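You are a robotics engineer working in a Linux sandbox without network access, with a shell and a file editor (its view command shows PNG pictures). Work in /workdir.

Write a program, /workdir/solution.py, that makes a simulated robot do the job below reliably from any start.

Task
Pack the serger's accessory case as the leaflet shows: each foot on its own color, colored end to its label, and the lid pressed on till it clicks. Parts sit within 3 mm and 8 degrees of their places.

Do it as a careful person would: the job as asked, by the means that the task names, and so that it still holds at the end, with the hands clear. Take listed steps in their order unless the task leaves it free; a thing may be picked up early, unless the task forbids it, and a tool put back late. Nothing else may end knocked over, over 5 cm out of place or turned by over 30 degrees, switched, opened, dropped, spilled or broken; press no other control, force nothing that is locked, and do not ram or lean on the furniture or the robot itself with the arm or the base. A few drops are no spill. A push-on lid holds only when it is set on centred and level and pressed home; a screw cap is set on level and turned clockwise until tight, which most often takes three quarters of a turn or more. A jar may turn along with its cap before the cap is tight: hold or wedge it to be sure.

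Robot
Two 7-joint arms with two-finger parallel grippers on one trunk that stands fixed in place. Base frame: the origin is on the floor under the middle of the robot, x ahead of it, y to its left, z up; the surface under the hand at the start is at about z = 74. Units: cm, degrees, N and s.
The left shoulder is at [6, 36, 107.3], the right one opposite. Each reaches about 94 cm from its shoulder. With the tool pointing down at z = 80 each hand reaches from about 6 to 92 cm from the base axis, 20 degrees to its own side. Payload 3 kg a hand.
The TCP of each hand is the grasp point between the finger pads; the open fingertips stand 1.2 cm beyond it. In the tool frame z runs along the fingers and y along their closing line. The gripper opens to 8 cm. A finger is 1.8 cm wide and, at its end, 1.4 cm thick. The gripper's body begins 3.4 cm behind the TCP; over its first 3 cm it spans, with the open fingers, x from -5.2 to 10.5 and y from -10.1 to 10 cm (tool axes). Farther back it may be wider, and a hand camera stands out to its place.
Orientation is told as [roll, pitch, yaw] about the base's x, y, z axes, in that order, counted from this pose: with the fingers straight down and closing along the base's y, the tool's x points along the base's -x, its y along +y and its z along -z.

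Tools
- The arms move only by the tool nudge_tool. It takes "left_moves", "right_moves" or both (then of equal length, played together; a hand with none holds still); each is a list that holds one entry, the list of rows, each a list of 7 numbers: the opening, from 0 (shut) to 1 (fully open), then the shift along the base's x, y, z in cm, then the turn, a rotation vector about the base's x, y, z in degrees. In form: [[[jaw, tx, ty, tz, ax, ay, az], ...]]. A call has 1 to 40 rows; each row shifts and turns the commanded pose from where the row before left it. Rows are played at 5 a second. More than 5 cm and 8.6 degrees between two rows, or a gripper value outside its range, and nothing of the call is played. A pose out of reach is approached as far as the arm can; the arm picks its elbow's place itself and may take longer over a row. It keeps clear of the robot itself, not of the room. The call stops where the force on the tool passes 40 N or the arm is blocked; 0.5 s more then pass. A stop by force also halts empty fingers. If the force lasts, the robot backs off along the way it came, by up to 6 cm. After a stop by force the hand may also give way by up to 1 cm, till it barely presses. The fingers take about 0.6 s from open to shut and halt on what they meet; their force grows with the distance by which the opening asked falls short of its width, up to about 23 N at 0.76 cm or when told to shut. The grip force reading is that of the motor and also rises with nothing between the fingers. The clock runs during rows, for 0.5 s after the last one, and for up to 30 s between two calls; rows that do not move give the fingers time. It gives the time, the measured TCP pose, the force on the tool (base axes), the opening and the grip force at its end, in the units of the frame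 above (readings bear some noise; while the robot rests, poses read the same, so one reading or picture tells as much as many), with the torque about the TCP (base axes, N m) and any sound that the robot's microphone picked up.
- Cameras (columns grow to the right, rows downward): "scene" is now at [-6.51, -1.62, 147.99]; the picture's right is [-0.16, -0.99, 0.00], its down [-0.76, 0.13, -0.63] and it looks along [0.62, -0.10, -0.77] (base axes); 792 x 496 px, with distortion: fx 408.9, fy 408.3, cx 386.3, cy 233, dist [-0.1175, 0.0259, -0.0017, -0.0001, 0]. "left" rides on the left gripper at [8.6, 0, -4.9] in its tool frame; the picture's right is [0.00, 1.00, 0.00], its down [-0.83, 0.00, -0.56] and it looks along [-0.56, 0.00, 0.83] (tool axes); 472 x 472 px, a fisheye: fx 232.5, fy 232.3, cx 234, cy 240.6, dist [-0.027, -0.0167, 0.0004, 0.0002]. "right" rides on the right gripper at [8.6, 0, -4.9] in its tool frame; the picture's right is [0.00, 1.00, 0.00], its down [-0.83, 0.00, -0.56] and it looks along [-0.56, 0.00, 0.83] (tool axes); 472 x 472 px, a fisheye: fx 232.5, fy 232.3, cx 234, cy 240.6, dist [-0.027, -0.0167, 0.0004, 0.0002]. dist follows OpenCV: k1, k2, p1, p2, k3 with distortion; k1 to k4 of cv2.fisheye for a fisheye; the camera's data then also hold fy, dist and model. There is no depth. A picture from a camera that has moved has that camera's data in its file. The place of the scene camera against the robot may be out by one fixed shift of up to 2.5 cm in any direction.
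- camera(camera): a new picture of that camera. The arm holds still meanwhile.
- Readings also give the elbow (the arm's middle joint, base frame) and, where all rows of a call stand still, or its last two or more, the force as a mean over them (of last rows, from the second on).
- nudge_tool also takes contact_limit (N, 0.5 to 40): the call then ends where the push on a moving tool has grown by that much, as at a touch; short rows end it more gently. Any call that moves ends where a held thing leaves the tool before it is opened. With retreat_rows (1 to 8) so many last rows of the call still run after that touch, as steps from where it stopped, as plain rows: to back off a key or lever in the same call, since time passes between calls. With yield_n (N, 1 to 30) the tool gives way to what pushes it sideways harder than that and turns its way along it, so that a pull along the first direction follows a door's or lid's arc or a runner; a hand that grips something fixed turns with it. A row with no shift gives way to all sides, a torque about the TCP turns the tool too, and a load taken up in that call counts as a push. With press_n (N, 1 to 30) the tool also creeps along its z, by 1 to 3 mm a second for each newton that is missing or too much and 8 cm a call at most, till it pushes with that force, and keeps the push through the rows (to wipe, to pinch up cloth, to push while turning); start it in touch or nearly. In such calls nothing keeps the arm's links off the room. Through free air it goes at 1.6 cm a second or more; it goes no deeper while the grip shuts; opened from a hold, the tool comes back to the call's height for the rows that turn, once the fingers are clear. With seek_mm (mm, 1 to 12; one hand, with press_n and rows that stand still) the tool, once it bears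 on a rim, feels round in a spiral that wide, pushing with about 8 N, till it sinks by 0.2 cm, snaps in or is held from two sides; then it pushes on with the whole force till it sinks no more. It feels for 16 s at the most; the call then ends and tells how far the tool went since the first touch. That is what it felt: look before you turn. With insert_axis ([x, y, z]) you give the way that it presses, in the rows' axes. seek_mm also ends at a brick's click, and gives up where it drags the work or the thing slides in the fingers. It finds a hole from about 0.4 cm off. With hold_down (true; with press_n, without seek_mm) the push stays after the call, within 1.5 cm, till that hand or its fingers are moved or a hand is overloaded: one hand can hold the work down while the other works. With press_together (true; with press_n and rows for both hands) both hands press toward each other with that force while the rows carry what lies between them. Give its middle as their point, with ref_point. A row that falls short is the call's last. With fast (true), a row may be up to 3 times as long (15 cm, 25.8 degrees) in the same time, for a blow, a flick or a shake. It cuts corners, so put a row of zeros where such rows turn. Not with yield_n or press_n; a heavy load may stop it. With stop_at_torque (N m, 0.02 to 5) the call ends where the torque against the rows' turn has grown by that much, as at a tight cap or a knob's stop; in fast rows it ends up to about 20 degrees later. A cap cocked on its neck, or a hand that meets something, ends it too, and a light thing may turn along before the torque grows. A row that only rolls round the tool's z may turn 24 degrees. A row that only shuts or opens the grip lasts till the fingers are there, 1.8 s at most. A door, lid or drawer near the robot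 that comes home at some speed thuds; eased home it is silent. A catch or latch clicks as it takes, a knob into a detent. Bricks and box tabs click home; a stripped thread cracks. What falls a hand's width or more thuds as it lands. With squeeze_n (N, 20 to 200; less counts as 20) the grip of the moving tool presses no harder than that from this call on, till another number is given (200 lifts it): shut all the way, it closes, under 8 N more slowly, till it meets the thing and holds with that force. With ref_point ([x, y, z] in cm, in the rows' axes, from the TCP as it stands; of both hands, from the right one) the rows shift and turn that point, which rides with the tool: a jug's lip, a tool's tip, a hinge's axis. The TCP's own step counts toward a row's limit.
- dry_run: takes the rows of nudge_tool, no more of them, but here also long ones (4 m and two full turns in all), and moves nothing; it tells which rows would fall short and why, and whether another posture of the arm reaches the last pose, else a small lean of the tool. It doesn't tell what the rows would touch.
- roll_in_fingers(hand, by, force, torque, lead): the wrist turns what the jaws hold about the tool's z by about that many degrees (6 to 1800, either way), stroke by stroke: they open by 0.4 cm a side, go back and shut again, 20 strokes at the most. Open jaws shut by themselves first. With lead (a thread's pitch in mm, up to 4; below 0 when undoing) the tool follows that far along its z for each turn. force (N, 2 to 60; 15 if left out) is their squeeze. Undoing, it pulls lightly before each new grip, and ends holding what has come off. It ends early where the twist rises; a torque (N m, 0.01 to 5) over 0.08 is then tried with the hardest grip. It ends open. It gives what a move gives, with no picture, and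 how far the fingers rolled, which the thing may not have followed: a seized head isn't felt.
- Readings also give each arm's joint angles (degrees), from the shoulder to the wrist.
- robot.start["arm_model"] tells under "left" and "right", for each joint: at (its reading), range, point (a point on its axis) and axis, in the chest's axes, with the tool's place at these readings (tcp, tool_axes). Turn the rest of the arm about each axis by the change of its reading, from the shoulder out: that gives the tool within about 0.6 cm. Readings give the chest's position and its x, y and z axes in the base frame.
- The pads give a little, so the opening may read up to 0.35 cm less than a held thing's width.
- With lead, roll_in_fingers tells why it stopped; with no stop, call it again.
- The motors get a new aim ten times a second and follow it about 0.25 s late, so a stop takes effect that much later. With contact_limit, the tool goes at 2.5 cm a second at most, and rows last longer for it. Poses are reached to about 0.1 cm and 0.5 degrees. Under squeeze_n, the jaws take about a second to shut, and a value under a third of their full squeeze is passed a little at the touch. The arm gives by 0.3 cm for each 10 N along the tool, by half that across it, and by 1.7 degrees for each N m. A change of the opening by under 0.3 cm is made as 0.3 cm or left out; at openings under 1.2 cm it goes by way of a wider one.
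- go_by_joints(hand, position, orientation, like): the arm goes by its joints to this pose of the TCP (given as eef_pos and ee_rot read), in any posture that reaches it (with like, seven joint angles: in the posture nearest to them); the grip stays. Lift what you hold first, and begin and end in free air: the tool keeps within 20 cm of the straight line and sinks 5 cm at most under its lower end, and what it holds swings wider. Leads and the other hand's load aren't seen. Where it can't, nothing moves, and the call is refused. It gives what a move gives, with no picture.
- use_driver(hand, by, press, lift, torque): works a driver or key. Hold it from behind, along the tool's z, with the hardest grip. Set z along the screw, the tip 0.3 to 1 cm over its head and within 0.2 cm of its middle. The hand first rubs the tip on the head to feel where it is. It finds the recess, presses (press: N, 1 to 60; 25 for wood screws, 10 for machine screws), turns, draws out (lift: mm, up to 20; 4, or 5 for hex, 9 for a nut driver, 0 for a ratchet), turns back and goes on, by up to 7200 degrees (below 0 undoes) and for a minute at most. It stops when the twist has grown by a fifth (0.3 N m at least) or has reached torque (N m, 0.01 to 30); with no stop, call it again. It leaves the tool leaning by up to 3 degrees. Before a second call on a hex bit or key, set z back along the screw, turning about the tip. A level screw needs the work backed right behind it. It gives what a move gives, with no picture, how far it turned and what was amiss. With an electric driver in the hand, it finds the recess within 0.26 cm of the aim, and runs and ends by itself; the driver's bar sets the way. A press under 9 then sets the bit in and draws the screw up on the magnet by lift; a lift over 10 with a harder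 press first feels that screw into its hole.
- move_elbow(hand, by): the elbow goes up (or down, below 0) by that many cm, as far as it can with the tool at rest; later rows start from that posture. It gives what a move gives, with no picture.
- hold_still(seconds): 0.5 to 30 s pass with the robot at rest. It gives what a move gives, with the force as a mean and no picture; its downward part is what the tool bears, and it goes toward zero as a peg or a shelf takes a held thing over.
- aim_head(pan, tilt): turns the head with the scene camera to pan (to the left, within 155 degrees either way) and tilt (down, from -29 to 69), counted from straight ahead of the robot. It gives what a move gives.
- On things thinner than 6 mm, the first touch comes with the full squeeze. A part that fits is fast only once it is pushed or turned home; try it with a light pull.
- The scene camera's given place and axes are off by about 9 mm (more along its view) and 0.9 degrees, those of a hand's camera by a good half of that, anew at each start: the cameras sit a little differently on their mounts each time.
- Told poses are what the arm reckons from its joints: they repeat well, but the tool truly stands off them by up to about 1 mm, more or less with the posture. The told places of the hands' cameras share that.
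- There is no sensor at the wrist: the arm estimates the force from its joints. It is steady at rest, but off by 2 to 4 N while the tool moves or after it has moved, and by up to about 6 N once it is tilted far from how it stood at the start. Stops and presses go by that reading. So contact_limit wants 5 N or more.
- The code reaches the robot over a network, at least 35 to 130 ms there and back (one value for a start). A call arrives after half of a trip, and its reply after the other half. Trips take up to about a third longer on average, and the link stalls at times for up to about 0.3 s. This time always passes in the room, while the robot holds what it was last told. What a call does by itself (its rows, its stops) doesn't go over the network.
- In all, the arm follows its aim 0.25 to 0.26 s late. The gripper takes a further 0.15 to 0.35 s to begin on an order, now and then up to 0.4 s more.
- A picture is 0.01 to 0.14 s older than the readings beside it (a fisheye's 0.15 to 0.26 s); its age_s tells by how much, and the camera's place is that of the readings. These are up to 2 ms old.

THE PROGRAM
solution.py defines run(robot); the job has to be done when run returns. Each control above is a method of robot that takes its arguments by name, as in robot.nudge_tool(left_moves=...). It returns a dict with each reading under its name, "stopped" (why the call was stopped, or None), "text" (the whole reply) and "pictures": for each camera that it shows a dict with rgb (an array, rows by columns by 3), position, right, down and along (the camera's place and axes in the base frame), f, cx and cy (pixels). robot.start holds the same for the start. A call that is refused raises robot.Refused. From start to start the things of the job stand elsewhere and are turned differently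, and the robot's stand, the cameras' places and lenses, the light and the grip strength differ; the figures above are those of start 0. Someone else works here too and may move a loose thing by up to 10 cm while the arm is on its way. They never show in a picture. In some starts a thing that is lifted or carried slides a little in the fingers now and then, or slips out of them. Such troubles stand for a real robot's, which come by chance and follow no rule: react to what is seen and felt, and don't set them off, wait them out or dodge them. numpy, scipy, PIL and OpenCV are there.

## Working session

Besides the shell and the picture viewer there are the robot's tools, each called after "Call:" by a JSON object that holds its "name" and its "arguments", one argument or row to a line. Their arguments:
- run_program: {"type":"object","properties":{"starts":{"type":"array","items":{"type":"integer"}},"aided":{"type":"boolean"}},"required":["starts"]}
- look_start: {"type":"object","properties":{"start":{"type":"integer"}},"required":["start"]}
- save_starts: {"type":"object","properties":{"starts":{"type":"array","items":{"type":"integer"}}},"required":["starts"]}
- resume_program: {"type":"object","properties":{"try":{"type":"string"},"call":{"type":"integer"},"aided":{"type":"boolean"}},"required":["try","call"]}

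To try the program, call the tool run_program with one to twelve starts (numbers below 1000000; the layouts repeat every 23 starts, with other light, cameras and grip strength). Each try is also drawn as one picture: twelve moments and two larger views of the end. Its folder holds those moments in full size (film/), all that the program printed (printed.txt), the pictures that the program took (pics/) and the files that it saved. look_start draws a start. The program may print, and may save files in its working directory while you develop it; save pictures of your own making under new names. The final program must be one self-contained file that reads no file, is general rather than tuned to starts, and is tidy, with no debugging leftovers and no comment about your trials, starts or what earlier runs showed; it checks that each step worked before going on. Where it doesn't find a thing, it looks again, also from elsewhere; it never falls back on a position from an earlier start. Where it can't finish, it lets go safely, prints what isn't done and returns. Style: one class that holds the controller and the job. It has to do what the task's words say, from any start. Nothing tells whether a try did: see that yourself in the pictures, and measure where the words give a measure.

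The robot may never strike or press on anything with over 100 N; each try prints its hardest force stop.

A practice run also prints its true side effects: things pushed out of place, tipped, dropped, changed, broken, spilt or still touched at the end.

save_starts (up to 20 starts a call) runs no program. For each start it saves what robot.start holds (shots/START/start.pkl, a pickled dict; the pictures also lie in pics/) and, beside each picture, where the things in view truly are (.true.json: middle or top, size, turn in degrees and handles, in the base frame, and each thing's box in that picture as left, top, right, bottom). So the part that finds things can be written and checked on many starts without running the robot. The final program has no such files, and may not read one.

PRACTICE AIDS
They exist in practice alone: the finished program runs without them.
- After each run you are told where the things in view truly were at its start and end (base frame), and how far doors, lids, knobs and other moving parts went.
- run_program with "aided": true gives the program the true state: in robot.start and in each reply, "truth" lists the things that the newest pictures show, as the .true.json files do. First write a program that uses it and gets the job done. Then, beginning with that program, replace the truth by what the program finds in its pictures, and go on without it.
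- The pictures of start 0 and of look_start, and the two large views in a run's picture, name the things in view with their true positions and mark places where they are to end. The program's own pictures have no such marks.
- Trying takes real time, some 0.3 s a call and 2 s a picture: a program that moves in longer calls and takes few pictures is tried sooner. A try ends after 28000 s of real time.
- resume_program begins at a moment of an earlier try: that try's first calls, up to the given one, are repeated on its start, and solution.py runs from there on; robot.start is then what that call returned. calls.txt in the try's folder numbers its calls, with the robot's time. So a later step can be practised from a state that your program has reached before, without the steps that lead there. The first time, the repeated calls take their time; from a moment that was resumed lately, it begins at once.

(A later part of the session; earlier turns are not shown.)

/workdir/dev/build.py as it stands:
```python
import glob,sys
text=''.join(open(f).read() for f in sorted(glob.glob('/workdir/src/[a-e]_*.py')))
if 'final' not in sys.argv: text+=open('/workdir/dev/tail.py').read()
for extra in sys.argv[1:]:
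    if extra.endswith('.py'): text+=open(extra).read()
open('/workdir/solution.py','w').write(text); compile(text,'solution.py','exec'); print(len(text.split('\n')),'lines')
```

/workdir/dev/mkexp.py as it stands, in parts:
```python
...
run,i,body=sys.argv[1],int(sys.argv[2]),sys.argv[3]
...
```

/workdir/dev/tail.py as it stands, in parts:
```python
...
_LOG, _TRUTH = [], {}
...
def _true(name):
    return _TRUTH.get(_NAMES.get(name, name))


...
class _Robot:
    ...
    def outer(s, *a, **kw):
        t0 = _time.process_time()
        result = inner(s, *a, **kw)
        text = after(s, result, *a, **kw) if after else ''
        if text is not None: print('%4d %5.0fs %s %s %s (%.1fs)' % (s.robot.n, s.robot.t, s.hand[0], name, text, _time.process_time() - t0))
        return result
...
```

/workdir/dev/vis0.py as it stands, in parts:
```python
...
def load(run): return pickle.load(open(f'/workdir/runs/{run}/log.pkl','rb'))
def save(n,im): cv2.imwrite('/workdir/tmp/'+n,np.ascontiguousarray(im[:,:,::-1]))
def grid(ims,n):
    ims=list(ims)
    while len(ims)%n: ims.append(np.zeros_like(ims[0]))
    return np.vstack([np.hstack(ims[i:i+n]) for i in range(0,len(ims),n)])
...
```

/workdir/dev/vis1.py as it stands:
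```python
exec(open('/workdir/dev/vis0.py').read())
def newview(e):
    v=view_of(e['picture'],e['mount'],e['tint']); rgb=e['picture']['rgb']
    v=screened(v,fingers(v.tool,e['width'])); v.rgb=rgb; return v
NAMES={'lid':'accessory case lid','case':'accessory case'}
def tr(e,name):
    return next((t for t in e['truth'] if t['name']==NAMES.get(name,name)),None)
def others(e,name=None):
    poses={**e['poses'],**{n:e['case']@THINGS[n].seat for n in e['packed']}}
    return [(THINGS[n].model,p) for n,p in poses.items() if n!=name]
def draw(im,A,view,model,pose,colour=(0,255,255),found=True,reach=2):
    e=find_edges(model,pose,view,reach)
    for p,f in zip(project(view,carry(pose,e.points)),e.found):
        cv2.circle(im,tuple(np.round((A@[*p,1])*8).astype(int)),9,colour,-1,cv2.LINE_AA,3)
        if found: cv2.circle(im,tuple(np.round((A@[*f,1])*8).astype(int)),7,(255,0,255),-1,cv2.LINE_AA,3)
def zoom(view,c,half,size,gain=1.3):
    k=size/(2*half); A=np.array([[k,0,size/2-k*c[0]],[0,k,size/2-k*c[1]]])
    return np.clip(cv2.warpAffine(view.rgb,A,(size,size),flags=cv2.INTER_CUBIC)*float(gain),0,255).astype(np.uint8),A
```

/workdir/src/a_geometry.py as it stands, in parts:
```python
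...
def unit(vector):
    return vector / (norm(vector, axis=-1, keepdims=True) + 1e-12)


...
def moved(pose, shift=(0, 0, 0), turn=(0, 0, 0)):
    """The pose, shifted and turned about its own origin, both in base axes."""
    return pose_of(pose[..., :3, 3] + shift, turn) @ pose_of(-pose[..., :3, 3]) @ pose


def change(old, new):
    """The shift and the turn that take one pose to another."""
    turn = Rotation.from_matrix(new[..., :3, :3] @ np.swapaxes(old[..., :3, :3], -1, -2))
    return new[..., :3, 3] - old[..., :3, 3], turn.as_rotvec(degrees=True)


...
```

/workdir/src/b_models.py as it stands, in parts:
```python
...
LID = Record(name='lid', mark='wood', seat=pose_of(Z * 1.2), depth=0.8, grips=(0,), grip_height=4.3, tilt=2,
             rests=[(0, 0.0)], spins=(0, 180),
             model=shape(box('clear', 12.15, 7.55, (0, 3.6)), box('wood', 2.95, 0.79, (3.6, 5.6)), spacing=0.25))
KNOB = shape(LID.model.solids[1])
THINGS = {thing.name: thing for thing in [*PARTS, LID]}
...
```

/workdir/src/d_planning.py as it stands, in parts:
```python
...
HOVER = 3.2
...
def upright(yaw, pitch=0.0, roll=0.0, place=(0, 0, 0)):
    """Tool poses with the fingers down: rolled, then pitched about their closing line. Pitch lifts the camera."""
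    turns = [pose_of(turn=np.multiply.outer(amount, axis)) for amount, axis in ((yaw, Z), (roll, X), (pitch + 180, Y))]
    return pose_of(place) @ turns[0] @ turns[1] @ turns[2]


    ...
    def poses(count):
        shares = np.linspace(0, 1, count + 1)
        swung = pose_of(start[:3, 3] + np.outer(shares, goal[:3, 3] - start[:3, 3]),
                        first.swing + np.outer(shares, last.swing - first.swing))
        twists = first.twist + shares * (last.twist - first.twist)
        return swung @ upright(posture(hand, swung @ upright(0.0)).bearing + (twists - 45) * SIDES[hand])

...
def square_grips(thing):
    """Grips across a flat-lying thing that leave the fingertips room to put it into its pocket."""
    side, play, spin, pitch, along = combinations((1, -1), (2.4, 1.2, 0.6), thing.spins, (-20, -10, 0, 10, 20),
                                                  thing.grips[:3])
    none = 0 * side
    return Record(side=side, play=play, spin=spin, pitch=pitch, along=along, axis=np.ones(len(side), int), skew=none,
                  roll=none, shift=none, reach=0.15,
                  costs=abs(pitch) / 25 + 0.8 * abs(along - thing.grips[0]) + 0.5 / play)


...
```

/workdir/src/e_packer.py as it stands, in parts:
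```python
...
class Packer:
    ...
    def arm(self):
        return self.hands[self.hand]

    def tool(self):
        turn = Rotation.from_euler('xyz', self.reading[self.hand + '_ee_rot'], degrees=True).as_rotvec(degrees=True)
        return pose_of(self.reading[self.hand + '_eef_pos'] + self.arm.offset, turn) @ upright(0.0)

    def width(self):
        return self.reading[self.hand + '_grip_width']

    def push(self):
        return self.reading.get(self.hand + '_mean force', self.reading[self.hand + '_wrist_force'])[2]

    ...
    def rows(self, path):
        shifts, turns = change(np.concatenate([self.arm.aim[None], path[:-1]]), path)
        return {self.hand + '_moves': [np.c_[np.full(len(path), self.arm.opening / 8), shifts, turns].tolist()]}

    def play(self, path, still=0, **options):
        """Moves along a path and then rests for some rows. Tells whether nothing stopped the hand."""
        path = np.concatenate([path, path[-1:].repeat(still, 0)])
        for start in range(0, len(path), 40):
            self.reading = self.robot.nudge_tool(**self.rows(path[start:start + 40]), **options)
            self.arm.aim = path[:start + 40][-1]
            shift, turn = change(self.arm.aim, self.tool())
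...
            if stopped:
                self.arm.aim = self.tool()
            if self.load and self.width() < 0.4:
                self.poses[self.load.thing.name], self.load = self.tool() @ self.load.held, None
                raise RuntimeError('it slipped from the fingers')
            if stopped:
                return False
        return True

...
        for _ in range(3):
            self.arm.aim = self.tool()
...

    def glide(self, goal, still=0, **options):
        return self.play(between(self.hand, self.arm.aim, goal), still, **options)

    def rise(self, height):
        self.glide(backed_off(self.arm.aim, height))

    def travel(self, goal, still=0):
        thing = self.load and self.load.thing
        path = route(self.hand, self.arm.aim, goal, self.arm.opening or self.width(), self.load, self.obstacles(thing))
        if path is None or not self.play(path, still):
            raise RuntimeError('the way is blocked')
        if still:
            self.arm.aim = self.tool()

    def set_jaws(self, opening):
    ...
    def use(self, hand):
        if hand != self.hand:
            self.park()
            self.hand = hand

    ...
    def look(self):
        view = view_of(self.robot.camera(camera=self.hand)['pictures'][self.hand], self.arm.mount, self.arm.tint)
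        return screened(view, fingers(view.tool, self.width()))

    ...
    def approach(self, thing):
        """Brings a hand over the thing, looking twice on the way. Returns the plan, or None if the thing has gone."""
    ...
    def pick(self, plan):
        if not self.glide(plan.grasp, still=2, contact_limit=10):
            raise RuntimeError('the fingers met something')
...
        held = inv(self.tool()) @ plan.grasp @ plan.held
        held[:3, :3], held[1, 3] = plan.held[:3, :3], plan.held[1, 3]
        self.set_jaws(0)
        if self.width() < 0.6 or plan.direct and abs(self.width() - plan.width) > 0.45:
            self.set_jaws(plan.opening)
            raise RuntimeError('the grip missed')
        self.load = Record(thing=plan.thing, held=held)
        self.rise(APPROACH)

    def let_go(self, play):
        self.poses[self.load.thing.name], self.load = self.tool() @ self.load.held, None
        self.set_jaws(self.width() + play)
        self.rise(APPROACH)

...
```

View /workdir/tmp/a.png

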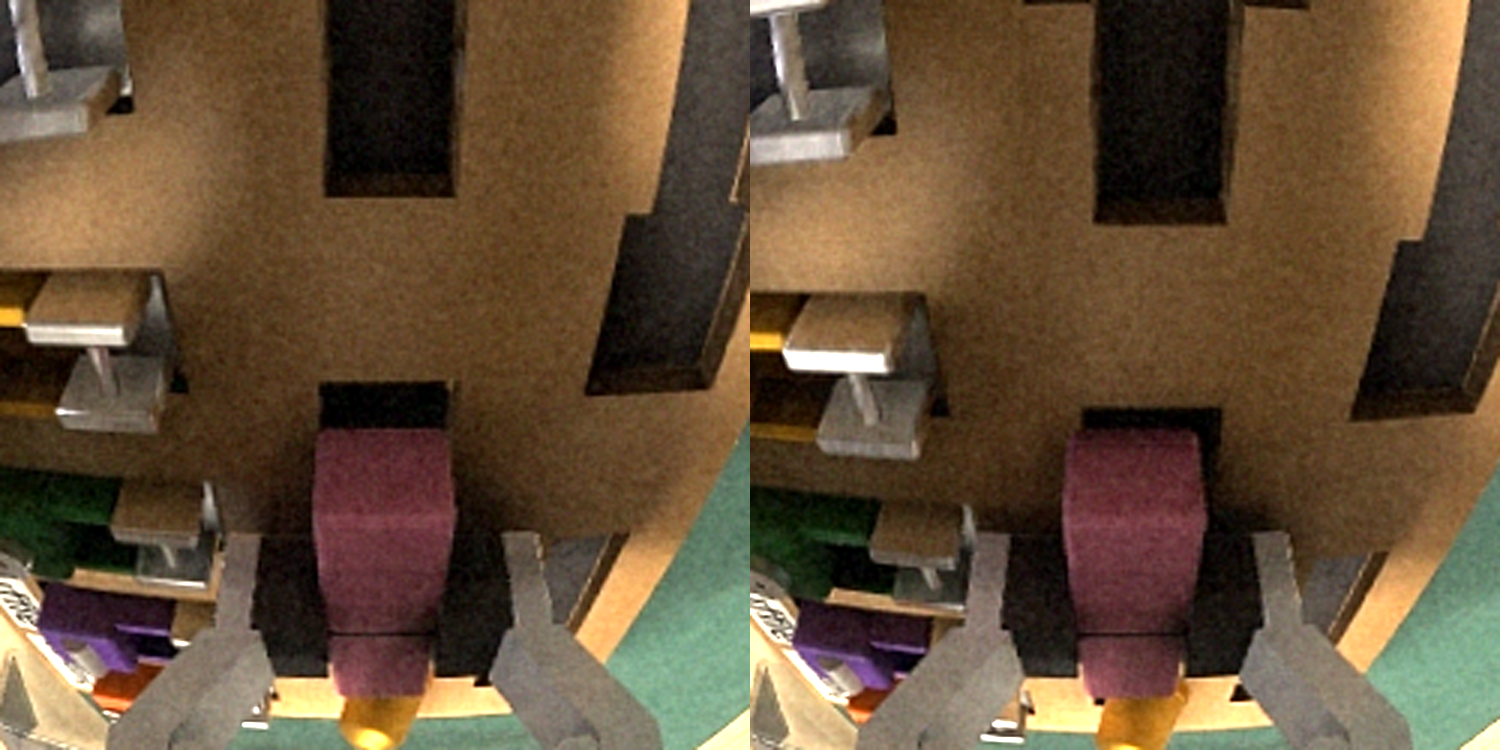

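```bash
cd /workdir
python3 - <<'E'
import re
s=open('/workdir/src/e_packer.py').read()
old=s[s.index("    def play(self"):s.index("    def glide(self")]
new='''    def play(self, path, still=0, **options):
        """Moves along a path and then rests for some rows. Tells whether nothing stopped the hand."""
        path = np.concatenate([path, path[-1:].repeat(still, 0)])
        for start in range(0, len(path), 40):
            self.reading = self.robot.nudge_tool(**self.rows(path[start:start + 40]), **options)
            self.arm.aim = path[:start + 40][-1]
            shift, turn = change(self.arm.aim, self.tool())
            stopped = self.reading['stopped'] or norm(shift) > 2 or norm(turn) > 6
            if stopped:
                self.arm.aim = self.tool()
            if self.load and self.width() < 0.4:
                self.poses[self.load.thing.name], self.load = self.tool() @ self.load.held, None
                raise RuntimeError('it slipped from the fingers')
            if stopped:
                return False
        return True

    def settle(self):
        """In free air: makes up what the joints' friction has left of the way to the aim."""
        goal = self.arm.aim
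        for _ in range(3):
            self.arm.aim = self.tool()
            shift, turn = change(self.arm.aim, goal)
            if norm(shift) > 0.05 or norm(turn) > 0.4:
                self.play(goal[None], still=2)

'''
s=s.replace(old,new)
s=s.replace('''            raise RuntimeError('the way is blocked')
''','''            raise RuntimeError('the way is blocked')
        if still:
            self.arm.aim = self.tool()
''')
s=s.replace('''            raise RuntimeError('the fingers met something')
''','''            raise RuntimeError('the fingers met something')
        self.settle()
''')
open('/workdir/src/e_packer.py','w').write(s)
s=open('/workdir/src/d_planning.py').read()
s=s.replace("reach=0.25,","reach=0.15,")
open('/workdir/src/d_planning.py','w').write(s)
E
cat > dev/x_wig.py <<'E'

def experiment(p):
  for name in ('blind hem foot','thimble','needle case','oil bottle'):
    thing=THINGS[name]; p._thing=name
    plan=p.approach(thing); p.pick(plan)
    p.travel(moved(p.case@thing.seat@inv(p.load.held),HOVER*Z),still=3); held=p.load.held.copy(); p.look()
    goal=p.case@thing.seat@inv(held); print('held',held[:3,3])
    ax=unit(goal[:3,0]*(1,1,0)); ay=goal[:3,1]
    for dx,dy in [(0,0),(.3,0),(0,0),(-.3,0),(0,0),(0,.2),(0,-.2),(.25,.15),(0,0)]:
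        above=moved(goal,ax*dx+ay*dy+0.85*Z); n=p.robot.n
        p.glide(above,still=2); p.settle(); rest=p.push(); d0=change(above,p.tool()); n=p.robot.n-n
        p.play(moved(above,-np.outer([.25,.5,.65,.75],Z)),still=2); z1=p.tool()[2,3]-goal[2,3]; f1=p.push()-rest; low=p.arm.aim
        p.play(moved(low,np.outer([.15,.3,.35,.35,.15,0,-.15,-.3,-.35,-.35,-.15,0],ax)),still=0); z2=p.tool()[2,3]-goal[2,3]
        p.play(moved(low,-np.outer([.15,.3],Z)),still=2); d=change(goal,p.tool())[0]
        _LOG.append(dict(call=p.robot.n,where=['down'],hand=p.hand,picture=p.robot.camera(camera=p.hand)['pictures'][p.hand],truth=p.robot.truth,mount=p.arm.mount,tint=p.arm.tint,width=p.width(),case=p.case,mat=p.mat,leaflet=p.leaflet,poses=dict(p.poses),packed=list(p.packed),thing=name,held=held))
        t=_true(thing.name); c=_true('case')
        print('off %4.2f %5.2f n%d e %.2f %.1f | z %.2f F %4.1f | wig %.2f | x %5.2f y %5.2f z %.2f F %4.1f'%(dx,dy,n,norm(d0[0]),norm(d0[1]),z1,f1,z2,d@ax,d@ay,d[2],p.push()-rest),t['centre'],t['tilt'],'case',c['centre'][:2],c['yaw'])
        if (dx,dy)==(0,0) and p.robot.n>0 and len([l for l in _LOG if l['where']==['down'] and l['thing']==name])==9: break
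        p.rise(1.2)
    p.glide(moved(p.arm.aim,0.2*Z)); p.let_go(0.55); p.packed.append(name); p.look()
E
python3 dev/mkexp.py 011_start0 27 dev/x_wig.py; python3 - <<'E'
import pickle
L=pickle.load(open('/workdir/runs/011_start0/log.pkl','rb'))
print([(i,e['call'],e['where'][0],e['hand'],len(e['poses'])) for i,e in enumerate(L)][24:30])
E
```

```text
1371 lines
resume at call 59
[(24, 53, 'survey', 'right', 0), (25, 55, 'survey', 'right', 0), (26, 57, 'survey', 'right', 0), (27, 60, 'approach', 'left', 12), (28, 63, 'approach', 'left', 12), (29, 70, 'measure_load', 'left', 12)]
```

Call:
{"name": "resume_program", "arguments": {
  "try": "011_start0",
  "call": 59,
  "aided": true
}}

```text
start 0: the program ran to its end; ended at 623 s after 355 calls; force stops 0; side effects: none; picture: runs/014_start0/film.png
truly, at the start (base frame, cm): accessory case middle [61.0, -9.0, 75.9], turned -90.0 degrees; blind hem foot middle [68.0, 16.9, 75.6], turned 135.0 degrees; elastic foot middle [54.8, 27.1, 75.6], turned 8.0 degrees; piping foot middle [40.3, 22.6, 74.7], turned -130.0 degrees; beading foot middle [56.5, 36.0, 74.8], turned 85.0 degrees; ruffle foot middle [61.7, 23.9, 75.7], turned 161.0 degrees; cording foot middle [54.5, 20.3, 75.7], turned -150.0 degrees; oil bottle middle [45.8, -10.5, 74.8], turned 45.0 degrees; needle case middle [71.9, -4.5, 75.6], turned -79.0 degrees; thimble middle [79.9, 8.9, 76.0], turned 12.0 degrees; looper brush middle [76.2, -13.0, 75.6], turned -86.0 degrees; needle inserter middle [83.1, 18.0, 75.2], turned 126.0 degrees; accessory case lid middle [59.0, -34.3, 77.7], turned 161.0 degrees; accessory board middle [66.2, -9.0, 74.4], turned -90.0 degrees; teal t-shirt middle [64.7, -62.1, 76.8], its own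 corners (two of the hem, then the upper outer ends) [[58.4, -60.3, 74.2], [61.3, -69.0, 74.2], [64.3, -71.7, 74.1], [60.3, -53.9, 74.1]], the middle of its top edge [74.7, -64.2, 74.2], 20% lying open
truly, at the end (base frame, cm): accessory case middle [60.9, -9.0, 75.9], turned -90.0 degrees; blind hem foot middle [57.9, 0.5, 77.3], turned -90.0 degrees; elastic foot middle [54.8, 27.1, 75.6], turned 8.0 degrees; piping foot middle [40.3, 22.6, 74.7], turned -130.0 degrees; beading foot middle [56.5, 36.0, 74.8], turned 85.0 degrees; ruffle foot middle [61.7, 23.9, 75.7], turned 161.0 degrees; cording foot middle [54.5, 20.3, 75.7], turned -150.0 degrees; oil bottle middle [62.7, -1.9, 77.2], turned -90.0 degrees; needle case middle [62.8, -10.8, 77.4], turned -90.0 degrees; thimble middle [62.6, -17.6, 77.7], turned 32.0 degrees; looper brush middle [76.2, -13.0, 75.6], turned -86.0 degrees; needle inserter middle [83.2, 18.0, 75.2], turned 124.0 degrees; accessory case lid middle [59.0, -34.3, 77.7], turned 161.0 degrees; accessory board middle [66.2, -9.0, 74.4], turned -90.0 degrees; accessory case leaflet middle [93.4, -10.1, 87.3], turned -92.0 degrees; teal t-shirt middle [64.7, -62.1, 76.8], its own corners (two of the hem, then the upper outer ends) [[58.4, -60.3, 74.2], [61.3, -69.0, 74.2], [64.3, -71.7, 74.1], [60.3, -53.9, 74.1]], the middle of its top edge [74.7, -64.2, 74.2], 20% lying open
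 -0.00 z -0.00 F  3.4 [62.8, -11.1, 77.2] 0 case [61.0, -9.3] -90.0
off 0.00  0.00 n4 e 0.05 0.5 | z 0.50 F  7.1 | wig 0.16 | x -0.17 y -0.09 z -0.00 F  3.6 [62.7, -10.9, 77.2] 0 case [61.0, -9.2] -90.0
off 0.00  0.20 n4 e 0.07 0.6 | z 0.48 F  7.1 | wig 0.48 | x -0.11 y  0.27 z 0.48 F 10.8 [63.1, -10.9, 77.6] 0 case [61.0, -9.1] -90.0
off 0.00 -0.20 n4 e 0.05 0.2 | z 0.37 F  4.6 | wig 0.11 | x -0.09 y -0.20 z -0.03 F  3.7 [62.6, -10.8, 77.2] 0 case [60.9, -9.1] -90.0
off 0.25  0.15 n4 e 0.07 0.3 | z 0.47 F  8.0 | wig 0.48 | x  0.08 y  0.21 z 0.47 F 11.8 [63.0, -10.7, 77.6] 0 case [60.8, -9.1] -90.0
off 0.00  0.00 n3 e 0.03 0.2 | z 0.46 F  5.9 | wig 0.46 | x -0.06 y  0.10 z 0.46 F 10.8 [62.9, -10.8, 77.6] 1 case [60.8, -9.1] -90.0
 269   499s l note oil bottle w 5.6 ag 0.36 flat 1 at [ 45.8 -10.5  74. ] err [0.01 0.05 0.06] dyaw 0.2 tilt 0.0/0 (0.0s)
 270   499s l choose_plan direct ax1 skew 0 pitch -0 roll 0 open 4.7/2.3 str 53.5 tw 140 -> [63. -2.] pitch -0 tw -12 (0.1s)
 272   505s l note oil bottle w 6.8 ag 0.64 flat 1 at [ 45.8 -10.5  74. ] err [0.05 0.04 0.07] dyaw -0.1 tilt 0.0/0 (0.0s)
 273   505s l choose_plan direct ax1 skew 0 pitch -0 roll 0 open 4.7/2.3 str 53.5 tw 140 -> [63. -2.] pitch 0 tw -11 (0.1s)
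 280   517s l pick width 2.33/2.30 (0.0s)
held [-0.35 -0.    1.81]
off 0.00  0.00 n4 e 0.05 0.6 | z 0.37 F  7.1 | wig 0.04 | x -0.02 y -0.11 z 0.04 F  7.7 [62.7, -1.9, 77.3] 0 case [60.8, -9.1] -90.0
off 0.30  0.00 n4 e 0.03 0.3 | z 0.53 F  8.7 | wig 0.36 | x  0.05 y -0.08 z 0.35 F 11.4 [62.7, -1.8, 77.6] 1 case [60.8, -9.1] -90.0
off 0.00  0.00 n1 e 0.03 0.2 | z 0.42 F  5.6 | wig 0.38 | x -0.16 y -0.04 z 0.37 F 11.0 [62.8, -2.0, 77.6] 1 case [60.8, -9.1] -90.0
off -0.30  0.00 n4 e 0.08 0.2 | z 0.49 F  7.7 | wig 0.39 | x -0.22 y -0.01 z 0.39 F 12.9 [62.8, -2.1, 77.6] 0 case [60.9, -9.1] -90.0
off 0.00  0.00 n4 e 0.07 0.2 | z 0.32 F  5.5 | wig 0.08 | x -0.03 y -0.03 z 0.02 F  4.1 [62.8, -1.9, 77.3] 0 case [60.9, -9.1] -90.0
off 0.00  0.20 n1 e 0.01 0.1 | z 0.51 F  6.7 | wig 0.51 | x -0.15 y  0.30 z 0.51 F 12.7 [63.1, -2.0, 77.7] 0 case [60.9, -9.0] -90.0
off 0.00 -0.20 n1 e 0.03 0.1 | z 0.09 F  0.9 | wig 0.08 | x -0.02 y -0.11 z -0.00 F  3.1 [62.7, -1.9, 77.3] 0 case [60.9, -9.1] -90.0
off 0.25  0.15 n2 e 0.05 0.1 | z 0.49 F  7.5 | wig 0.49 | x  0.16 y  0.17 z 0.49 F 13.1 [63.0, -1.7, 77.7] 1 case [60.9, -9.0] -90.0
off 0.00  0.00 n4 e 0.02 0.3 | z 0.41 F  6.2 | wig 0.33 | x -0.12 y -0.07 z 0.32 F 10.2 [62.7, -2.0, 77.6] 0 case [60.9, -9.0] -90.0
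```

```bash
cd /workdir && cat $(ls -d runs/* | tail -1)/printed.txt | cut -c1-170
```

```text
   4   129s l note blind hem foot w 6.1 ag 0.57 flat 1 at [68.  16.9 74.9] err [0.02 0.02 0.05] dyaw 0.8 tilt 0.0/0 (0.0s)
   5   129s l choose_plan direct ax1 skew 0 pitch -0 roll 0 open 4.2/1.8 str 57.0 tw 108 -> [58.  1.] pitch -0 tw -101 (0.2s)
   7   133s l note blind hem foot w 5.3 ag 0.52 flat 1 at [68.1 17.  74.9] err [0.13 0.13 0.05] dyaw 0.6 tilt 0.0/0 (0.0s)
   8   133s l choose_plan direct ax1 skew 0 pitch -0 roll 0 open 4.2/1.8 str 57.0 tw 108 -> [58.  1.] pitch -0 tw -101 (0.2s)
  15   145s l pick width 1.73/1.78 (0.0s)
held [-0.   -0.    1.79]
off 0.00  0.00 n4 e 0.05 0.0 | z 0.44 F  9.8 | wig 0.14 | x -0.13 y  0.06 z 0.14 F 10.6 [58.1, 0.4, 77.3] 7 case [61.0, -9.0] -90.0
off 0.30  0.00 n4 e 0.09 0.0 | z 0.19 F  2.0 | wig 0.16 | x  0.24 y -0.01 z 0.16 F  7.6 [58.4, 0.5, 77.4] 7 case [61.0, -9.0] -90.0
off 0.00  0.00 n2 e 0.03 0.0 | z 0.16 F  1.9 | wig 0.12 | x -0.11 y  0.03 z 0.11 F  9.6 [58.1, 0.4, 77.3] 7 case [61.0, -9.0] -90.0
off -0.30  0.00 n3 e 0.05 0.0 | z 0.13 F  1.4 | wig 0.13 | x -0.27 y -0.02 z 0.12 F  7.8 [57.9, 0.5, 77.3] 6 case [60.9, -9.0] -90.0
off 0.00  0.00 n1 e 0.04 0.0 | z 0.17 F  3.4 | wig 0.13 | x -0.06 y  0.02 z 0.13 F 10.1 [58.1, 0.5, 77.4] 7 case [60.9, -9.0] -90.0
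off 0.00  0.20 n1 e 0.03 0.0 | z 0.43 F  7.5 | wig 0.42 | x -0.15 y  0.32 z 0.41 F 14.1 [58.0, 0.1, 77.6] 1 case [60.9, -9.0] -90.0
off 0.00 -0.20 n4 e 0.09 0.0 | z 0.44 F  7.7 | wig 0.02 | x -0.06 y -0.12 z -0.02 F  5.7 [58.1, 0.6, 77.2] 4 case [61.1, -8.9] -90.0
off 0.25  0.15 n4 e 0.06 0.0 | z 0.37 F  7.6 | wig 0.38 | x  0.25 y  0.25 z 0.38 F 12.4 [58.4, 0.2, 77.6] 0 case [61.1, -8.9] -90.0
off 0.00  0.00 n1 e 0.03 0.0 | z 0.37 F  7.1 | wig 0.35 | x -0.01 y  0.10 z 0.34 F 12.9 [58.1, 0.4, 77.6] 1 case [61.1, -8.9] -90.0
  91   253s l note thimble w 3.6 ag 0.68 flat 1 at [80.   8.9 74.9] err [ 0.05 -0.    0.01] dyaw 0.0 tilt 0.0/0 (0.0s)
  92   253s l choose_plan direct ax1 skew 0 pitch -10 roll 0 open 4.3/1.9 str 67.8 tw 17 -> [ 63. -17.] pitch -10 tw 90 (0.1s)
  94   259s l note thimble w 3.7 ag 0.59 flat 1 at [80.1  8.8 74.9] err [ 0.22 -0.12  0.01] dyaw 0.0 tilt 0.0/0 (0.0s)
  95   259s l choose_plan direct ax1 skew 0 pitch -10 roll 0 open 4.3/1.9 str 67.7 tw 33 -> [ 63. -17.] pitch -10 tw 90 (0.1s)
  99   267s l pick width 1.64/1.90 (0.0s)
held [ 0.3  -0.    1.89]
off 0.00  0.00 n2 e 0.03 0.3 | z 0.52 F  8.4 | wig 0.43 | x -0.20 y  0.07 z 0.42 F 11.1 [62.8, -17.5, 77.9] 4 case [61.1, -8.9] -90.0
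off 0.30  0.00 n4 e 0.11 0.4 | z 0.50 F  7.3 | wig 0.14 | x  0.03 y  0.07 z 0.14 F  7.6 [62.6, -17.5, 77.6] 11 case [60.9, -8.9] -91.0
off 0.00  0.00 n1 e 0.04 0.3 | z 0.62 F  8.8 | wig 0.14 | x -0.08 y  0.02 z 0.13 F  7.8 [62.8, -17.5, 77.6] 11 case [61.0, -9.0] -91.0
off -0.30  0.00 n4 e 0.04 0.4 | z 0.63 F  8.2 | wig 0.37 | x -0.37 y -0.01 z 0.36 F  7.4 [62.9, -17.5, 77.9] 12 case [61.0, -9.0] -91.0
off 0.00  0.00 n4 e 0.07 0.4 | z 0.29 F  2.6 | wig 0.15 | x -0.06 y  0.09 z 0.13 F  4.3 [62.6, -17.5, 77.6] 11 case [61.1, -9.0] -90.0
off 0.00  0.20 n4 e 0.08 0.4 | z 0.48 F  4.6 | wig 0.12 | x -0.10 y  0.21 z 0.12 F  4.9 [62.7, -17.3, 77.6] 11 case [61.1, -8.9] -90.0
off 0.00 -0.20 n4 e 0.12 0.3 | z 0.56 F  6.8 | wig 0.48 | x -0.20 y -0.27 z 0.48 F  9.0 [62.9, -17.8, 78.0] 1 case [61.1, -8.8] -90.0
off 0.25  0.15 n3 e 0.03 0.4 | z 0.49 F  6.7 | wig 0.44 | x  0.09 y  0.06 z 0.44 F 11.3 [62.6, -17.5, 78.0] 3 case [61.1, -8.8] -90.0
off 0.00  0.00 n4 e 0.04 0.3 | z 0.50 F  5.7 | wig 0.48 | x -0.12 y -0.07 z 0.48 F 11.3 [62.8, -17.6, 78.0] 0 case [61.1, -8.8] -90.0
 181   378s l note needle case w 10.3 ag 0.85 flat 1 at [72.  -4.6 74.9] err [ 0.07 -0.06  0.03] dyaw -0.3 tilt 0.0/0 (0.0s)
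 182   378s l choose_plan direct ax1 skew 0 pitch -10 roll 0 open 2.7/1.5 str 67.2 tw -5 -> [ 63. -11.] pitch -10 tw -8 (0.2s)
 184   384s l note needle case w 8.6 ag 0.72 flat 1 at [71.9 -4.5 74.9] err [ 0.03 -0.    0.03] dyaw -0.7 tilt 0.0/0 (0.0s)
 185   384s l choose_plan direct ax1 skew 0 pitch -10 roll 0 open 2.7/1.5 str 67.2 tw -5 -> [ 63. -11.] pitch -10 tw -8 (0.2s)
 192   395s l pick width 1.54/1.52 (0.0s)
held [ 0.31 -0.    1.91]
off 0.00  0.00 n1 e 0.02 0.4 | z 0.34 F  5.6 | wig 0.06 | x  0.03 y  0.08 z 0.01 F  3.1 [62.9, -10.7, 77.1] 0 case [61.1, -9.0] -90.0
off 0.30  0.00 n1 e 0.03 0.4 | z 0.49 F  7.7 | wig 0.16 | x  0.11 y -0.06 z -0.02 F  2.7 [62.8, -10.6, 77.1] 0 case [61.0, -8.9] -90.0
off 0.00  0.00 n1 e 0.01 0.4 | z 0.43 F  5.0 | wig 0.03 | x  0.04 y  0.03 z -0.00 F  3.3 [62.8, -10.8, 77.1] 0 case [61.0, -9.0] -90.0
off -0.30  0.00 n3 e 0.04 0.4 | z 0.47 F  9.1 | wig 0.08 | x -0.34 y -0.00 z -0.00 F  3.4 [62.8, -11.1, 77.2] 0 case [61.0, -9.3] -90.0
off 0.00  0.00 n4 e 0.05 0.5 | z 0.50 F  7.1 | wig 0.16 | x -0.17 y -0.09 z -0.00 F  3.6 [62.7, -10.9, 77.2] 0 case [61.0, -9.2] -90.0
off 0.00  0.20 n4 e 0.07 0.6 | z 0.48 F  7.1 | wig 0.48 | x -0.11 y  0.27 z 0.48 F 10.8 [63.1, -10.9, 77.6] 0 case [61.0, -9.1] -90.0
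off 0.00 -0.20 n4 e 0.05 0.2 | z 0.37 F  4.6 | wig 0.11 | x -0.09 y -0.20 z -0.03 F  3.7 [62.6, -10.8, 77.2] 0 case [60.9, -9.1] -90.0
off 0.25  0.15 n4 e 0.07 0.3 | z 0.47 F  8.0 | wig 0.48 | x  0.08 y  0.21 z 0.47 F 11.8 [63.0, -10.7, 77.6] 0 case [60.8, -9.1] -90.0
off 0.00  0.00 n3 e 0.03 0.2 | z 0.46 F  5.9 | wig 0.46 | x -0.06 y  0.10 z 0.46 F 10.8 [62.9, -10.8, 77.6] 1 case [60.8, -9.1] -90.0
 269   499s l note oil bottle w 5.6 ag 0.36 flat 1 at [ 45.8 -10.5  74. ] err [0.01 0.05 0.06] dyaw 0.2 tilt 0.0/0 (0.0s)
 270   499s l choose_plan direct ax1 skew 0 pitch -0 roll 0 open 4.7/2.3 str 53.5 tw 140 -> [63. -2.] pitch -0 tw -12 (0.1s)
 272   505s l note oil bottle w 6.8 ag 0.64 flat 1 at [ 45.8 -10.5  74. ] err [0.05 0.04 0.07] dyaw -0.1 tilt 0.0/0 (0.0s)
 273   505s l choose_plan direct ax1 skew 0 pitch -0 roll 0 open 4.7/2.3 str 53.5 tw 140 -> [63. -2.] pitch 0 tw -11 (0.1s)
 280   517s l pick width 2.33/2.30 (0.0s)
held [-0.35 -0.    1.81]
off 0.00  0.00 n4 e 0.05 0.6 | z 0.37 F  7.1 | wig 0.04 | x -0.02 y -0.11 z 0.04 F  7.7 [62.7, -1.9, 77.3] 0 case [60.8, -9.1] -90.0
off 0.30  0.00 n4 e 0.03 0.3 | z 0.53 F  8.7 | wig 0.36 | x  0.05 y -0.08 z 0.35 F 11.4 [62.7, -1.8, 77.6] 1 case [60.8, -9.1] -90.0
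off 0.00  0.00 n1 e 0.03 0.2 | z 0.42 F  5.6 | wig 0.38 | x -0.16 y -0.04 z 0.37 F 11.0 [62.8, -2.0, 77.6] 1 case [60.8, -9.1] -90.0
off -0.30  0.00 n4 e 0.08 0.2 | z 0.49 F  7.7 | wig 0.39 | x -0.22 y -0.01 z 0.39 F 12.9 [62.8, -2.1, 77.6] 0 case [60.9, -9.1] -90.0
off 0.00  0.00 n4 e 0.07 0.2 | z 0.32 F  5.5 | wig 0.08 | x -0.03 y -0.03 z 0.02 F  4.1 [62.8, -1.9, 77.3] 0 case [60.9, -9.1] -90.0
off 0.00  0.20 n1 e 0.01 0.1 | z 0.51 F  6.7 | wig 0.51 | x -0.15 y  0.30 z 0.51 F 12.7 [63.1, -2.0, 77.7] 0 case [60.9, -9.0] -90.0
off 0.00 -0.20 n1 e 0.03 0.1 | z 0.09 F  0.9 | wig 0.08 | x -0.02 y -0.11 z -0.00 F  3.1 [62.7, -1.9, 77.3] 0 case [60.9, -9.1] -90.0
off 0.25  0.15 n2 e 0.05 0.1 | z 0.49 F  7.5 | wig 0.49 | x  0.16 y  0.17 z 0.49 F 13.1 [63.0, -1.7, 77.7] 1 case [60.9, -9.0] -90.0
off 0.00  0.00 n4 e 0.02 0.3 | z 0.41 F  6.2 | wig 0.33 | x -0.12 y -0.07 z 0.32 F 10.2 [62.7, -2.0, 77.6] 0 case [60.9, -9.0] -90.0
```

```bash
cd /workdir && cat > dev/x_servo.py <<'E'

def experiment(p):
    rnd=np.random.default_rng(1)
    for place,yaw in [((58,0,84),0),((66,-15,84),90)]:
        g=upright(float(yaw),place=place); p.travel(g,still=3)
        print('steps at',place)
        for k,d in enumerate([X*.05]*5+[-X*.05]*7+[Y*.05]*5+[-Y*.05]*7):
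            p.play(moved(p.arm.aim,d)[None],still=1); a=change(g,p.tool())[0]
            print('  ',change(g,p.arm.aim)[0][:2],a, end='\n' if k%2 else ' |')
        for still in (1,3):
            E=[]
            for rep in range(4):
                p.glide(moved(g,np.r_[rnd.normal(size=2)*2,2],Z*rnd.normal()*10)); p.glide(moved(g,Z*1.5),still=3); e=[]
                for h in (1.1,.7,.3,-.1,-.5):
                    p.arm.aim=p.tool(); goal=moved(g,Z*h); p.play(goal[None],still=still); s,t=change(goal,p.tool()); e.append(np.r_[s,t[2]])
                E.append(e)
            E=np.array(E); print('still',still,'rms by stage\n',np.sqrt((E**2).mean(0)).T); print(E[0].T)
        for k in range(3):
            p.reading=p.robot.hold_still(seconds=1); print(change(goal,p.tool())[0],end=' ')
        print()
E
python3 dev/mkexp.py 011_start0 27 dev/x_servo.py
```

```text
1371 lines
resume at call 59
```

Call:
{"name": "resume_program", "arguments": {
  "try": "011_start0",
  "call": 59
}}

```text
start 0: the program ran to its end; ended at 333 s after 170 calls; force stops 0; side effects: none; picture: runs/015_start0/film.png
truly, at the start (base frame, cm): accessory case middle [61.0, -9.0, 75.9], turned -90.0 degrees; blind hem foot middle [68.0, 16.9, 75.6], turned 135.0 degrees; elastic foot middle [54.8, 27.1, 75.6], turned 8.0 degrees; piping foot middle [40.3, 22.6, 74.7], turned -130.0 degrees; beading foot middle [56.5, 36.0, 74.8], turned 85.0 degrees; ruffle foot middle [61.7, 23.9, 75.7], turned 161.0 degrees; cording foot middle [54.5, 20.3, 75.7], turned -150.0 degrees; oil bottle middle [45.8, -10.5, 74.8], turned 45.0 degrees; needle case middle [71.9, -4.5, 75.6], turned -79.0 degrees; thimble middle [79.9, 8.9, 76.0], turned 12.0 degrees; looper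 brush middle [76.2, -13.0, 75.6], turned -86.0 degrees; needle inserter middle [83.1, 18.0, 75.2], turned 126.0 degrees; accessory case lid middle [59.0, -34.3, 77.7], turned 161.0 degrees; accessory board middle [66.2, -9.0, 74.4], turned -90.0 degrees; teal t-shirt middle [64.7, -62.1, 76.8], its own corners (two of the hem, then the upper outer ends) [[58.4, -60.3, 74.2], [61.3, -69.0, 74.2], [64.3, -71.7, 74.1], [60.3, -53.9, 74.1]], the middle of its top edge [74.7, -64.2, 74.2], 20% lying open
truly, at the end (base frame, cm): accessory case middle [61.0, -9.0, 75.9], turned -90.0 degrees; blind hem foot middle [68.0, 16.9, 75.6], turned 135.0 degrees; elastic foot middle [54.8, 27.1, 75.6], turned 8.0 degrees; piping foot middle [40.3, 22.6, 74.7], turned -130.0 degrees; beading foot middle [56.5, 36.0, 74.8], turned 85.0 degrees; ruffle foot middle [61.7, 23.9, 75.7], turned 161.0 degrees; cording foot middle [54.5, 20.3, 75.7], turned -150.0 degrees; oil bottle middle [45.8, -10.5, 74.8], turned 45.0 degrees; needle case middle [71.9, -4.5, 75.6], turned -79.0 degrees; thimble middle [79.9, 8.9, 76.0], turned 12.0 degrees; looper brush middle [76.2, -13.0, 75.6], turned -86.0 degrees; needle inserter middle [83.1, 18.0, 75.2], turned 126.0 degrees; accessory case lid middle [59.0, -34.3, 77.7], turned 161.0 degrees; accessory board middle [66.2, -9.0, 74.4], turned -90.0 degrees; accessory case leaflet middle [93.4, -10.1, 87.3], turned -92.0 degrees; teal t-shirt middle [64.7, -62.1, 76.8], its own corners (two of the hem, then the upper outer ends) [[58.4, -60.3, 74.2], [61.3, -69.0, 74.2], [64.3, -71.7, 74.1], [60.3, -53.9, 74.1]], the middle of its top edge [74.7, -64.2, 74.2], 20% lying open
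0.15 -0.01 -0.06] |   [-0.14 -0.13] [-0.18 -0.1  -0.05]
still 1 rms by stage
 [[0.01 0.02 0.02 0.03 0.03]
 [0.08 0.04 0.05 0.05 0.06]
 [0.02 0.04 0.04 0.02 0.05]
 [0.09 0.21 0.21 0.21 0.09]]
[[ 0.    0.01 -0.01  0.03  0.  ]
 [ 0.07 -0.03 -0.02  0.07 -0.07]
 [ 0.04 -0.08  0.03  0.03 -0.03]
 [-0.1  -0.1   0.4  -0.1  -0.1 ]]
still 3 rms by stage
 [[0.01 0.04 0.02 0.03 0.03]
 [0.04 0.04 0.04 0.03 0.06]
 [0.05 0.04 0.04 0.03 0.05]
 [0.   0.   0.   0.   0.  ]]
[[ 0.01 -0.07  0.03  0.02 -0.04]
 [-0.03 -0.01  0.07 -0.02 -0.01]
 [ 0.09 -0.06 -0.02 -0.02  0.08]
 [-0.    0.    0.   -0.    0.  ]]
[-0.01 -0.04  0.01] [-0.01 -0.04  0.01] [-0.01 -0.04  0.01] 
steps at (66, -15, 84)
   [ 0.08 -0.02] [ 0.12  0.   -0.01] |   [ 0.13 -0.02] [ 0.12 -0.01  0.01]
   [ 0.18 -0.02] [ 0.22 -0.04  0.  ] |   [ 0.23 -0.02] [ 0.22 -0.04  0.01]
   [ 0.28 -0.02] [0.32 0.04 0.  ] |   [ 0.23 -0.02] [0.33 0.04 0.01]
   [ 0.18 -0.02] [0.24 0.05 0.01] |   [ 0.13 -0.02] [0.23 0.05 0.  ]
   [ 0.08 -0.02] [ 0.11 -0.04  0.  ] |   [ 0.03 -0.02] [ 0.11 -0.04 -0.01]
   [-0.02 -0.02] [-0.01  0.    0.01] |   [-0.07 -0.02] [-0.01  0.    0.01]
   [-0.07  0.03] [-0.04  0.09 -0.04] |   [-0.07  0.08] [-0.04  0.08 -0.04]
   [-0.07  0.13] [-0.03  0.19 -0.02] |   [-0.07  0.18] [-0.03  0.19 -0.03]
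   [-0.07  0.23] [ 0.    0.28 -0.04] |   [-0.07  0.18] [-0.02  0.17 -0.03]
   [-0.07  0.13] [-0.03  0.17 -0.03] |   [-0.07  0.08] [-0.04  0.11 -0.02]
   [-0.07  0.03] [-0.04  0.1  -0.02] |   [-0.07 -0.02] [-0.07 -0.02 -0.04]
   [-0.07 -0.07] [-0.07 -0.03 -0.02] |   [-0.07 -0.12] [-0.06 -0.09 -0.04]
      ! 126 None None ['left hand out of reach, approached as far as the arm can: row 1 (row 1: joint 7 at its end (1 is at the shoulder); short by 0.6 cm and 0.0 degrees)']
      ! 133 None None ['left hand out of reach, approached as far as the arm can: row 2 (row 2: joint 7 at its end (1 is at the shoulder); short by 1.9 cm and 2.0 degrees)']
still 1 rms by stage
 [[0.05 0.03 0.03 0.03 0.03]
 [0.03 0.04 0.05 0.02 0.05]
 [0.05 0.04 0.02 0.02 0.02]
 [0.19 0.12 0.19 0.11 0.25]]
[[-0.07  0.05 -0.05  0.03  0.03]
 [ 0.   -0.03  0.09 -0.03 -0.05]
 [ 0.07  0.   -0.02 -0.02 -0.03]
 [ 0.1   0.1  -0.2  -0.2   0.3 ]]
still 3 rms by stage
 [[0.04 0.02 0.04 0.03 0.06]
 [0.03 0.02 0.06 0.05 0.06]
 [0.04 0.04 0.02 0.05 0.04]
 [0.13 0.17 0.23 0.1  0.29]]
[[-0.01  0.01  0.03 -0.03 -0.04]
 [-0.02 -0.02  0.07 -0.04  0.03]
 [-0.03  0.07 -0.04  0.05 -0.02]
 [-0.1  -0.1  -0.1  -0.1   0.4 ]]
[0.06 0.1  0.  ] [0.06 0.1  0.  ] [0.06 0.1  0.  ]
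```

```bash
cd /workdir && cat $(ls -d runs/* | tail -1)/printed.txt | cut -c1-170 | head -52
```

```text
steps at (58, 0, 84)
   [ 0.01 -0.03] [ 0.04 -0.06 -0.03] |   [ 0.06 -0.03] [ 0.04 -0.06 -0.03]
   [ 0.11 -0.03] [ 0.15 -0.09 -0.04] |   [ 0.16 -0.03] [ 0.14 -0.08 -0.04]
   [ 0.21 -0.03] [ 0.26  0.01 -0.03] |   [ 0.16 -0.03] [ 0.15  0.04 -0.04]
   [ 0.11 -0.03] [ 0.16  0.04 -0.04] |   [ 0.06 -0.03] [ 0.04 -0.06 -0.03]
   [ 0.01 -0.03] [ 0.04 -0.05 -0.03] |   [-0.04 -0.03] [-0.06 -0.04 -0.02]
   [-0.09 -0.03] [-0.06 -0.04 -0.02] |   [-0.14 -0.03] [-0.17 -0.02 -0.03]
   [-0.14  0.02] [-0.17 -0.02 -0.04] |   [-0.14  0.07] [-0.15  0.09 -0.03]
   [-0.14  0.12] [-0.15  0.09 -0.04] |   [-0.14  0.17] [-0.13  0.18 -0.05]
   [-0.14  0.22] [-0.13  0.18 -0.06] |   [-0.14  0.17] [-0.13  0.18 -0.06]
   [-0.14  0.12] [-0.13  0.18 -0.06] |   [-0.14  0.07] [-0.15  0.09 -0.05]
   [-0.14  0.02] [-0.15  0.09 -0.05] |   [-0.14 -0.03] [-0.16 -0.02 -0.06]
   [-0.14 -0.08] [-0.15 -0.01 -0.06] |   [-0.14 -0.13] [-0.18 -0.1  -0.05]
still 1 rms by stage
 [[0.01 0.02 0.02 0.03 0.03]
 [0.08 0.04 0.05 0.05 0.06]
 [0.02 0.04 0.04 0.02 0.05]
 [0.09 0.21 0.21 0.21 0.09]]
[[ 0.    0.01 -0.01  0.03  0.  ]
 [ 0.07 -0.03 -0.02  0.07 -0.07]
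 [ 0.04 -0.08  0.03  0.03 -0.03]
 [-0.1  -0.1   0.4  -0.1  -0.1 ]]
still 3 rms by stage
 [[0.01 0.04 0.02 0.03 0.03]
 [0.04 0.04 0.04 0.03 0.06]
 [0.05 0.04 0.04 0.03 0.05]
 [0.   0.   0.   0.   0.  ]]
[[ 0.01 -0.07  0.03  0.02 -0.04]
 [-0.03 -0.01  0.07 -0.02 -0.01]
 [ 0.09 -0.06 -0.02 -0.02  0.08]
 [-0.    0.    0.   -0.    0.  ]]
[-0.01 -0.04  0.01] [-0.01 -0.04  0.01] [-0.01 -0.04  0.01] 
steps at (66, -15, 84)
   [ 0.08 -0.02] [ 0.12  0.   -0.01] |   [ 0.13 -0.02] [ 0.12 -0.01  0.01]
   [ 0.18 -0.02] [ 0.22 -0.04  0.  ] |   [ 0.23 -0.02] [ 0.22 -0.04  0.01]
   [ 0.28 -0.02] [0.32 0.04 0.  ] |   [ 0.23 -0.02] [0.33 0.04 0.01]
   [ 0.18 -0.02] [0.24 0.05 0.01] |   [ 0.13 -0.02] [0.23 0.05 0.  ]
   [ 0.08 -0.02] [ 0.11 -0.04  0.  ] |   [ 0.03 -0.02] [ 0.11 -0.04 -0.01]
   [-0.02 -0.02] [-0.01  0.    0.01] |   [-0.07 -0.02] [-0.01  0.    0.01]
   [-0.07  0.03] [-0.04  0.09 -0.04] |   [-0.07  0.08] [-0.04  0.08 -0.04]
   [-0.07  0.13] [-0.03  0.19 -0.02] |   [-0.07  0.18] [-0.03  0.19 -0.03]
   [-0.07  0.23] [ 0.    0.28 -0.04] |   [-0.07  0.18] [-0.02  0.17 -0.03]
   [-0.07  0.13] [-0.03  0.17 -0.03] |   [-0.07  0.08] [-0.04  0.11 -0.02]
   [-0.07  0.03] [-0.04  0.1  -0.02] |   [-0.07 -0.02] [-0.07 -0.02 -0.04]
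   [-0.07 -0.07] [-0.07 -0.03 -0.02] |   [-0.07 -0.12] [-0.06 -0.09 -0.04]
      ! 126 None None ['left hand out of reach, approached as far as the arm can: row 1 (row 1: joint 7 at its end (1 is at the shoulder); short by 0.6 cm and 0.0 degrees
      ! 133 None None ['left hand out of reach, approached as far as the arm can: row 2 (row 2: joint 7 at its end (1 is at the shoulder); short by 1.9 cm and 2.0 degrees
still 1 rms by stage
 [[0.05 0.03 0.03 0.03 0.03]
 [0.03 0.04 0.05 0.02 0.05]
 [0.05 0.04 0.02 0.02 0.02]
 [0.19 0.12 0.19 0.11 0.25]]
```

```bash
cd /workdir
python3 - <<'E'
exec(open('/workdir/dev/vis1.py').read())
ims=[];seen=set()
for run in ('011_start0','011_start2'):
    for i,e in enumerate(load(run)):
        if e['where'][0]=='measure_load' and e['thing'] not in seen:
            seen.add(e['thing']); v=newview(e); th=THINGS[e['thing']]
            im,A=zoom(v,(236,350),110,440,1.6)
            m=cv2.warpAffine(v.usable,A,(440,440)); cs,_=cv2.findContours(m,cv2.RETR_LIST,cv2.CHAIN_APPROX_NONE); cv2.drawContours(im,cs,-1,(255,255,0),1)
            v.usable[:]=1
            draw(im,A,v,KNOB if th is LID else th.model,v.tool@e['held'],found=False); ims.append(im)
save('a.png',grid(ims,4))
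E
```

```text
(no output)
```

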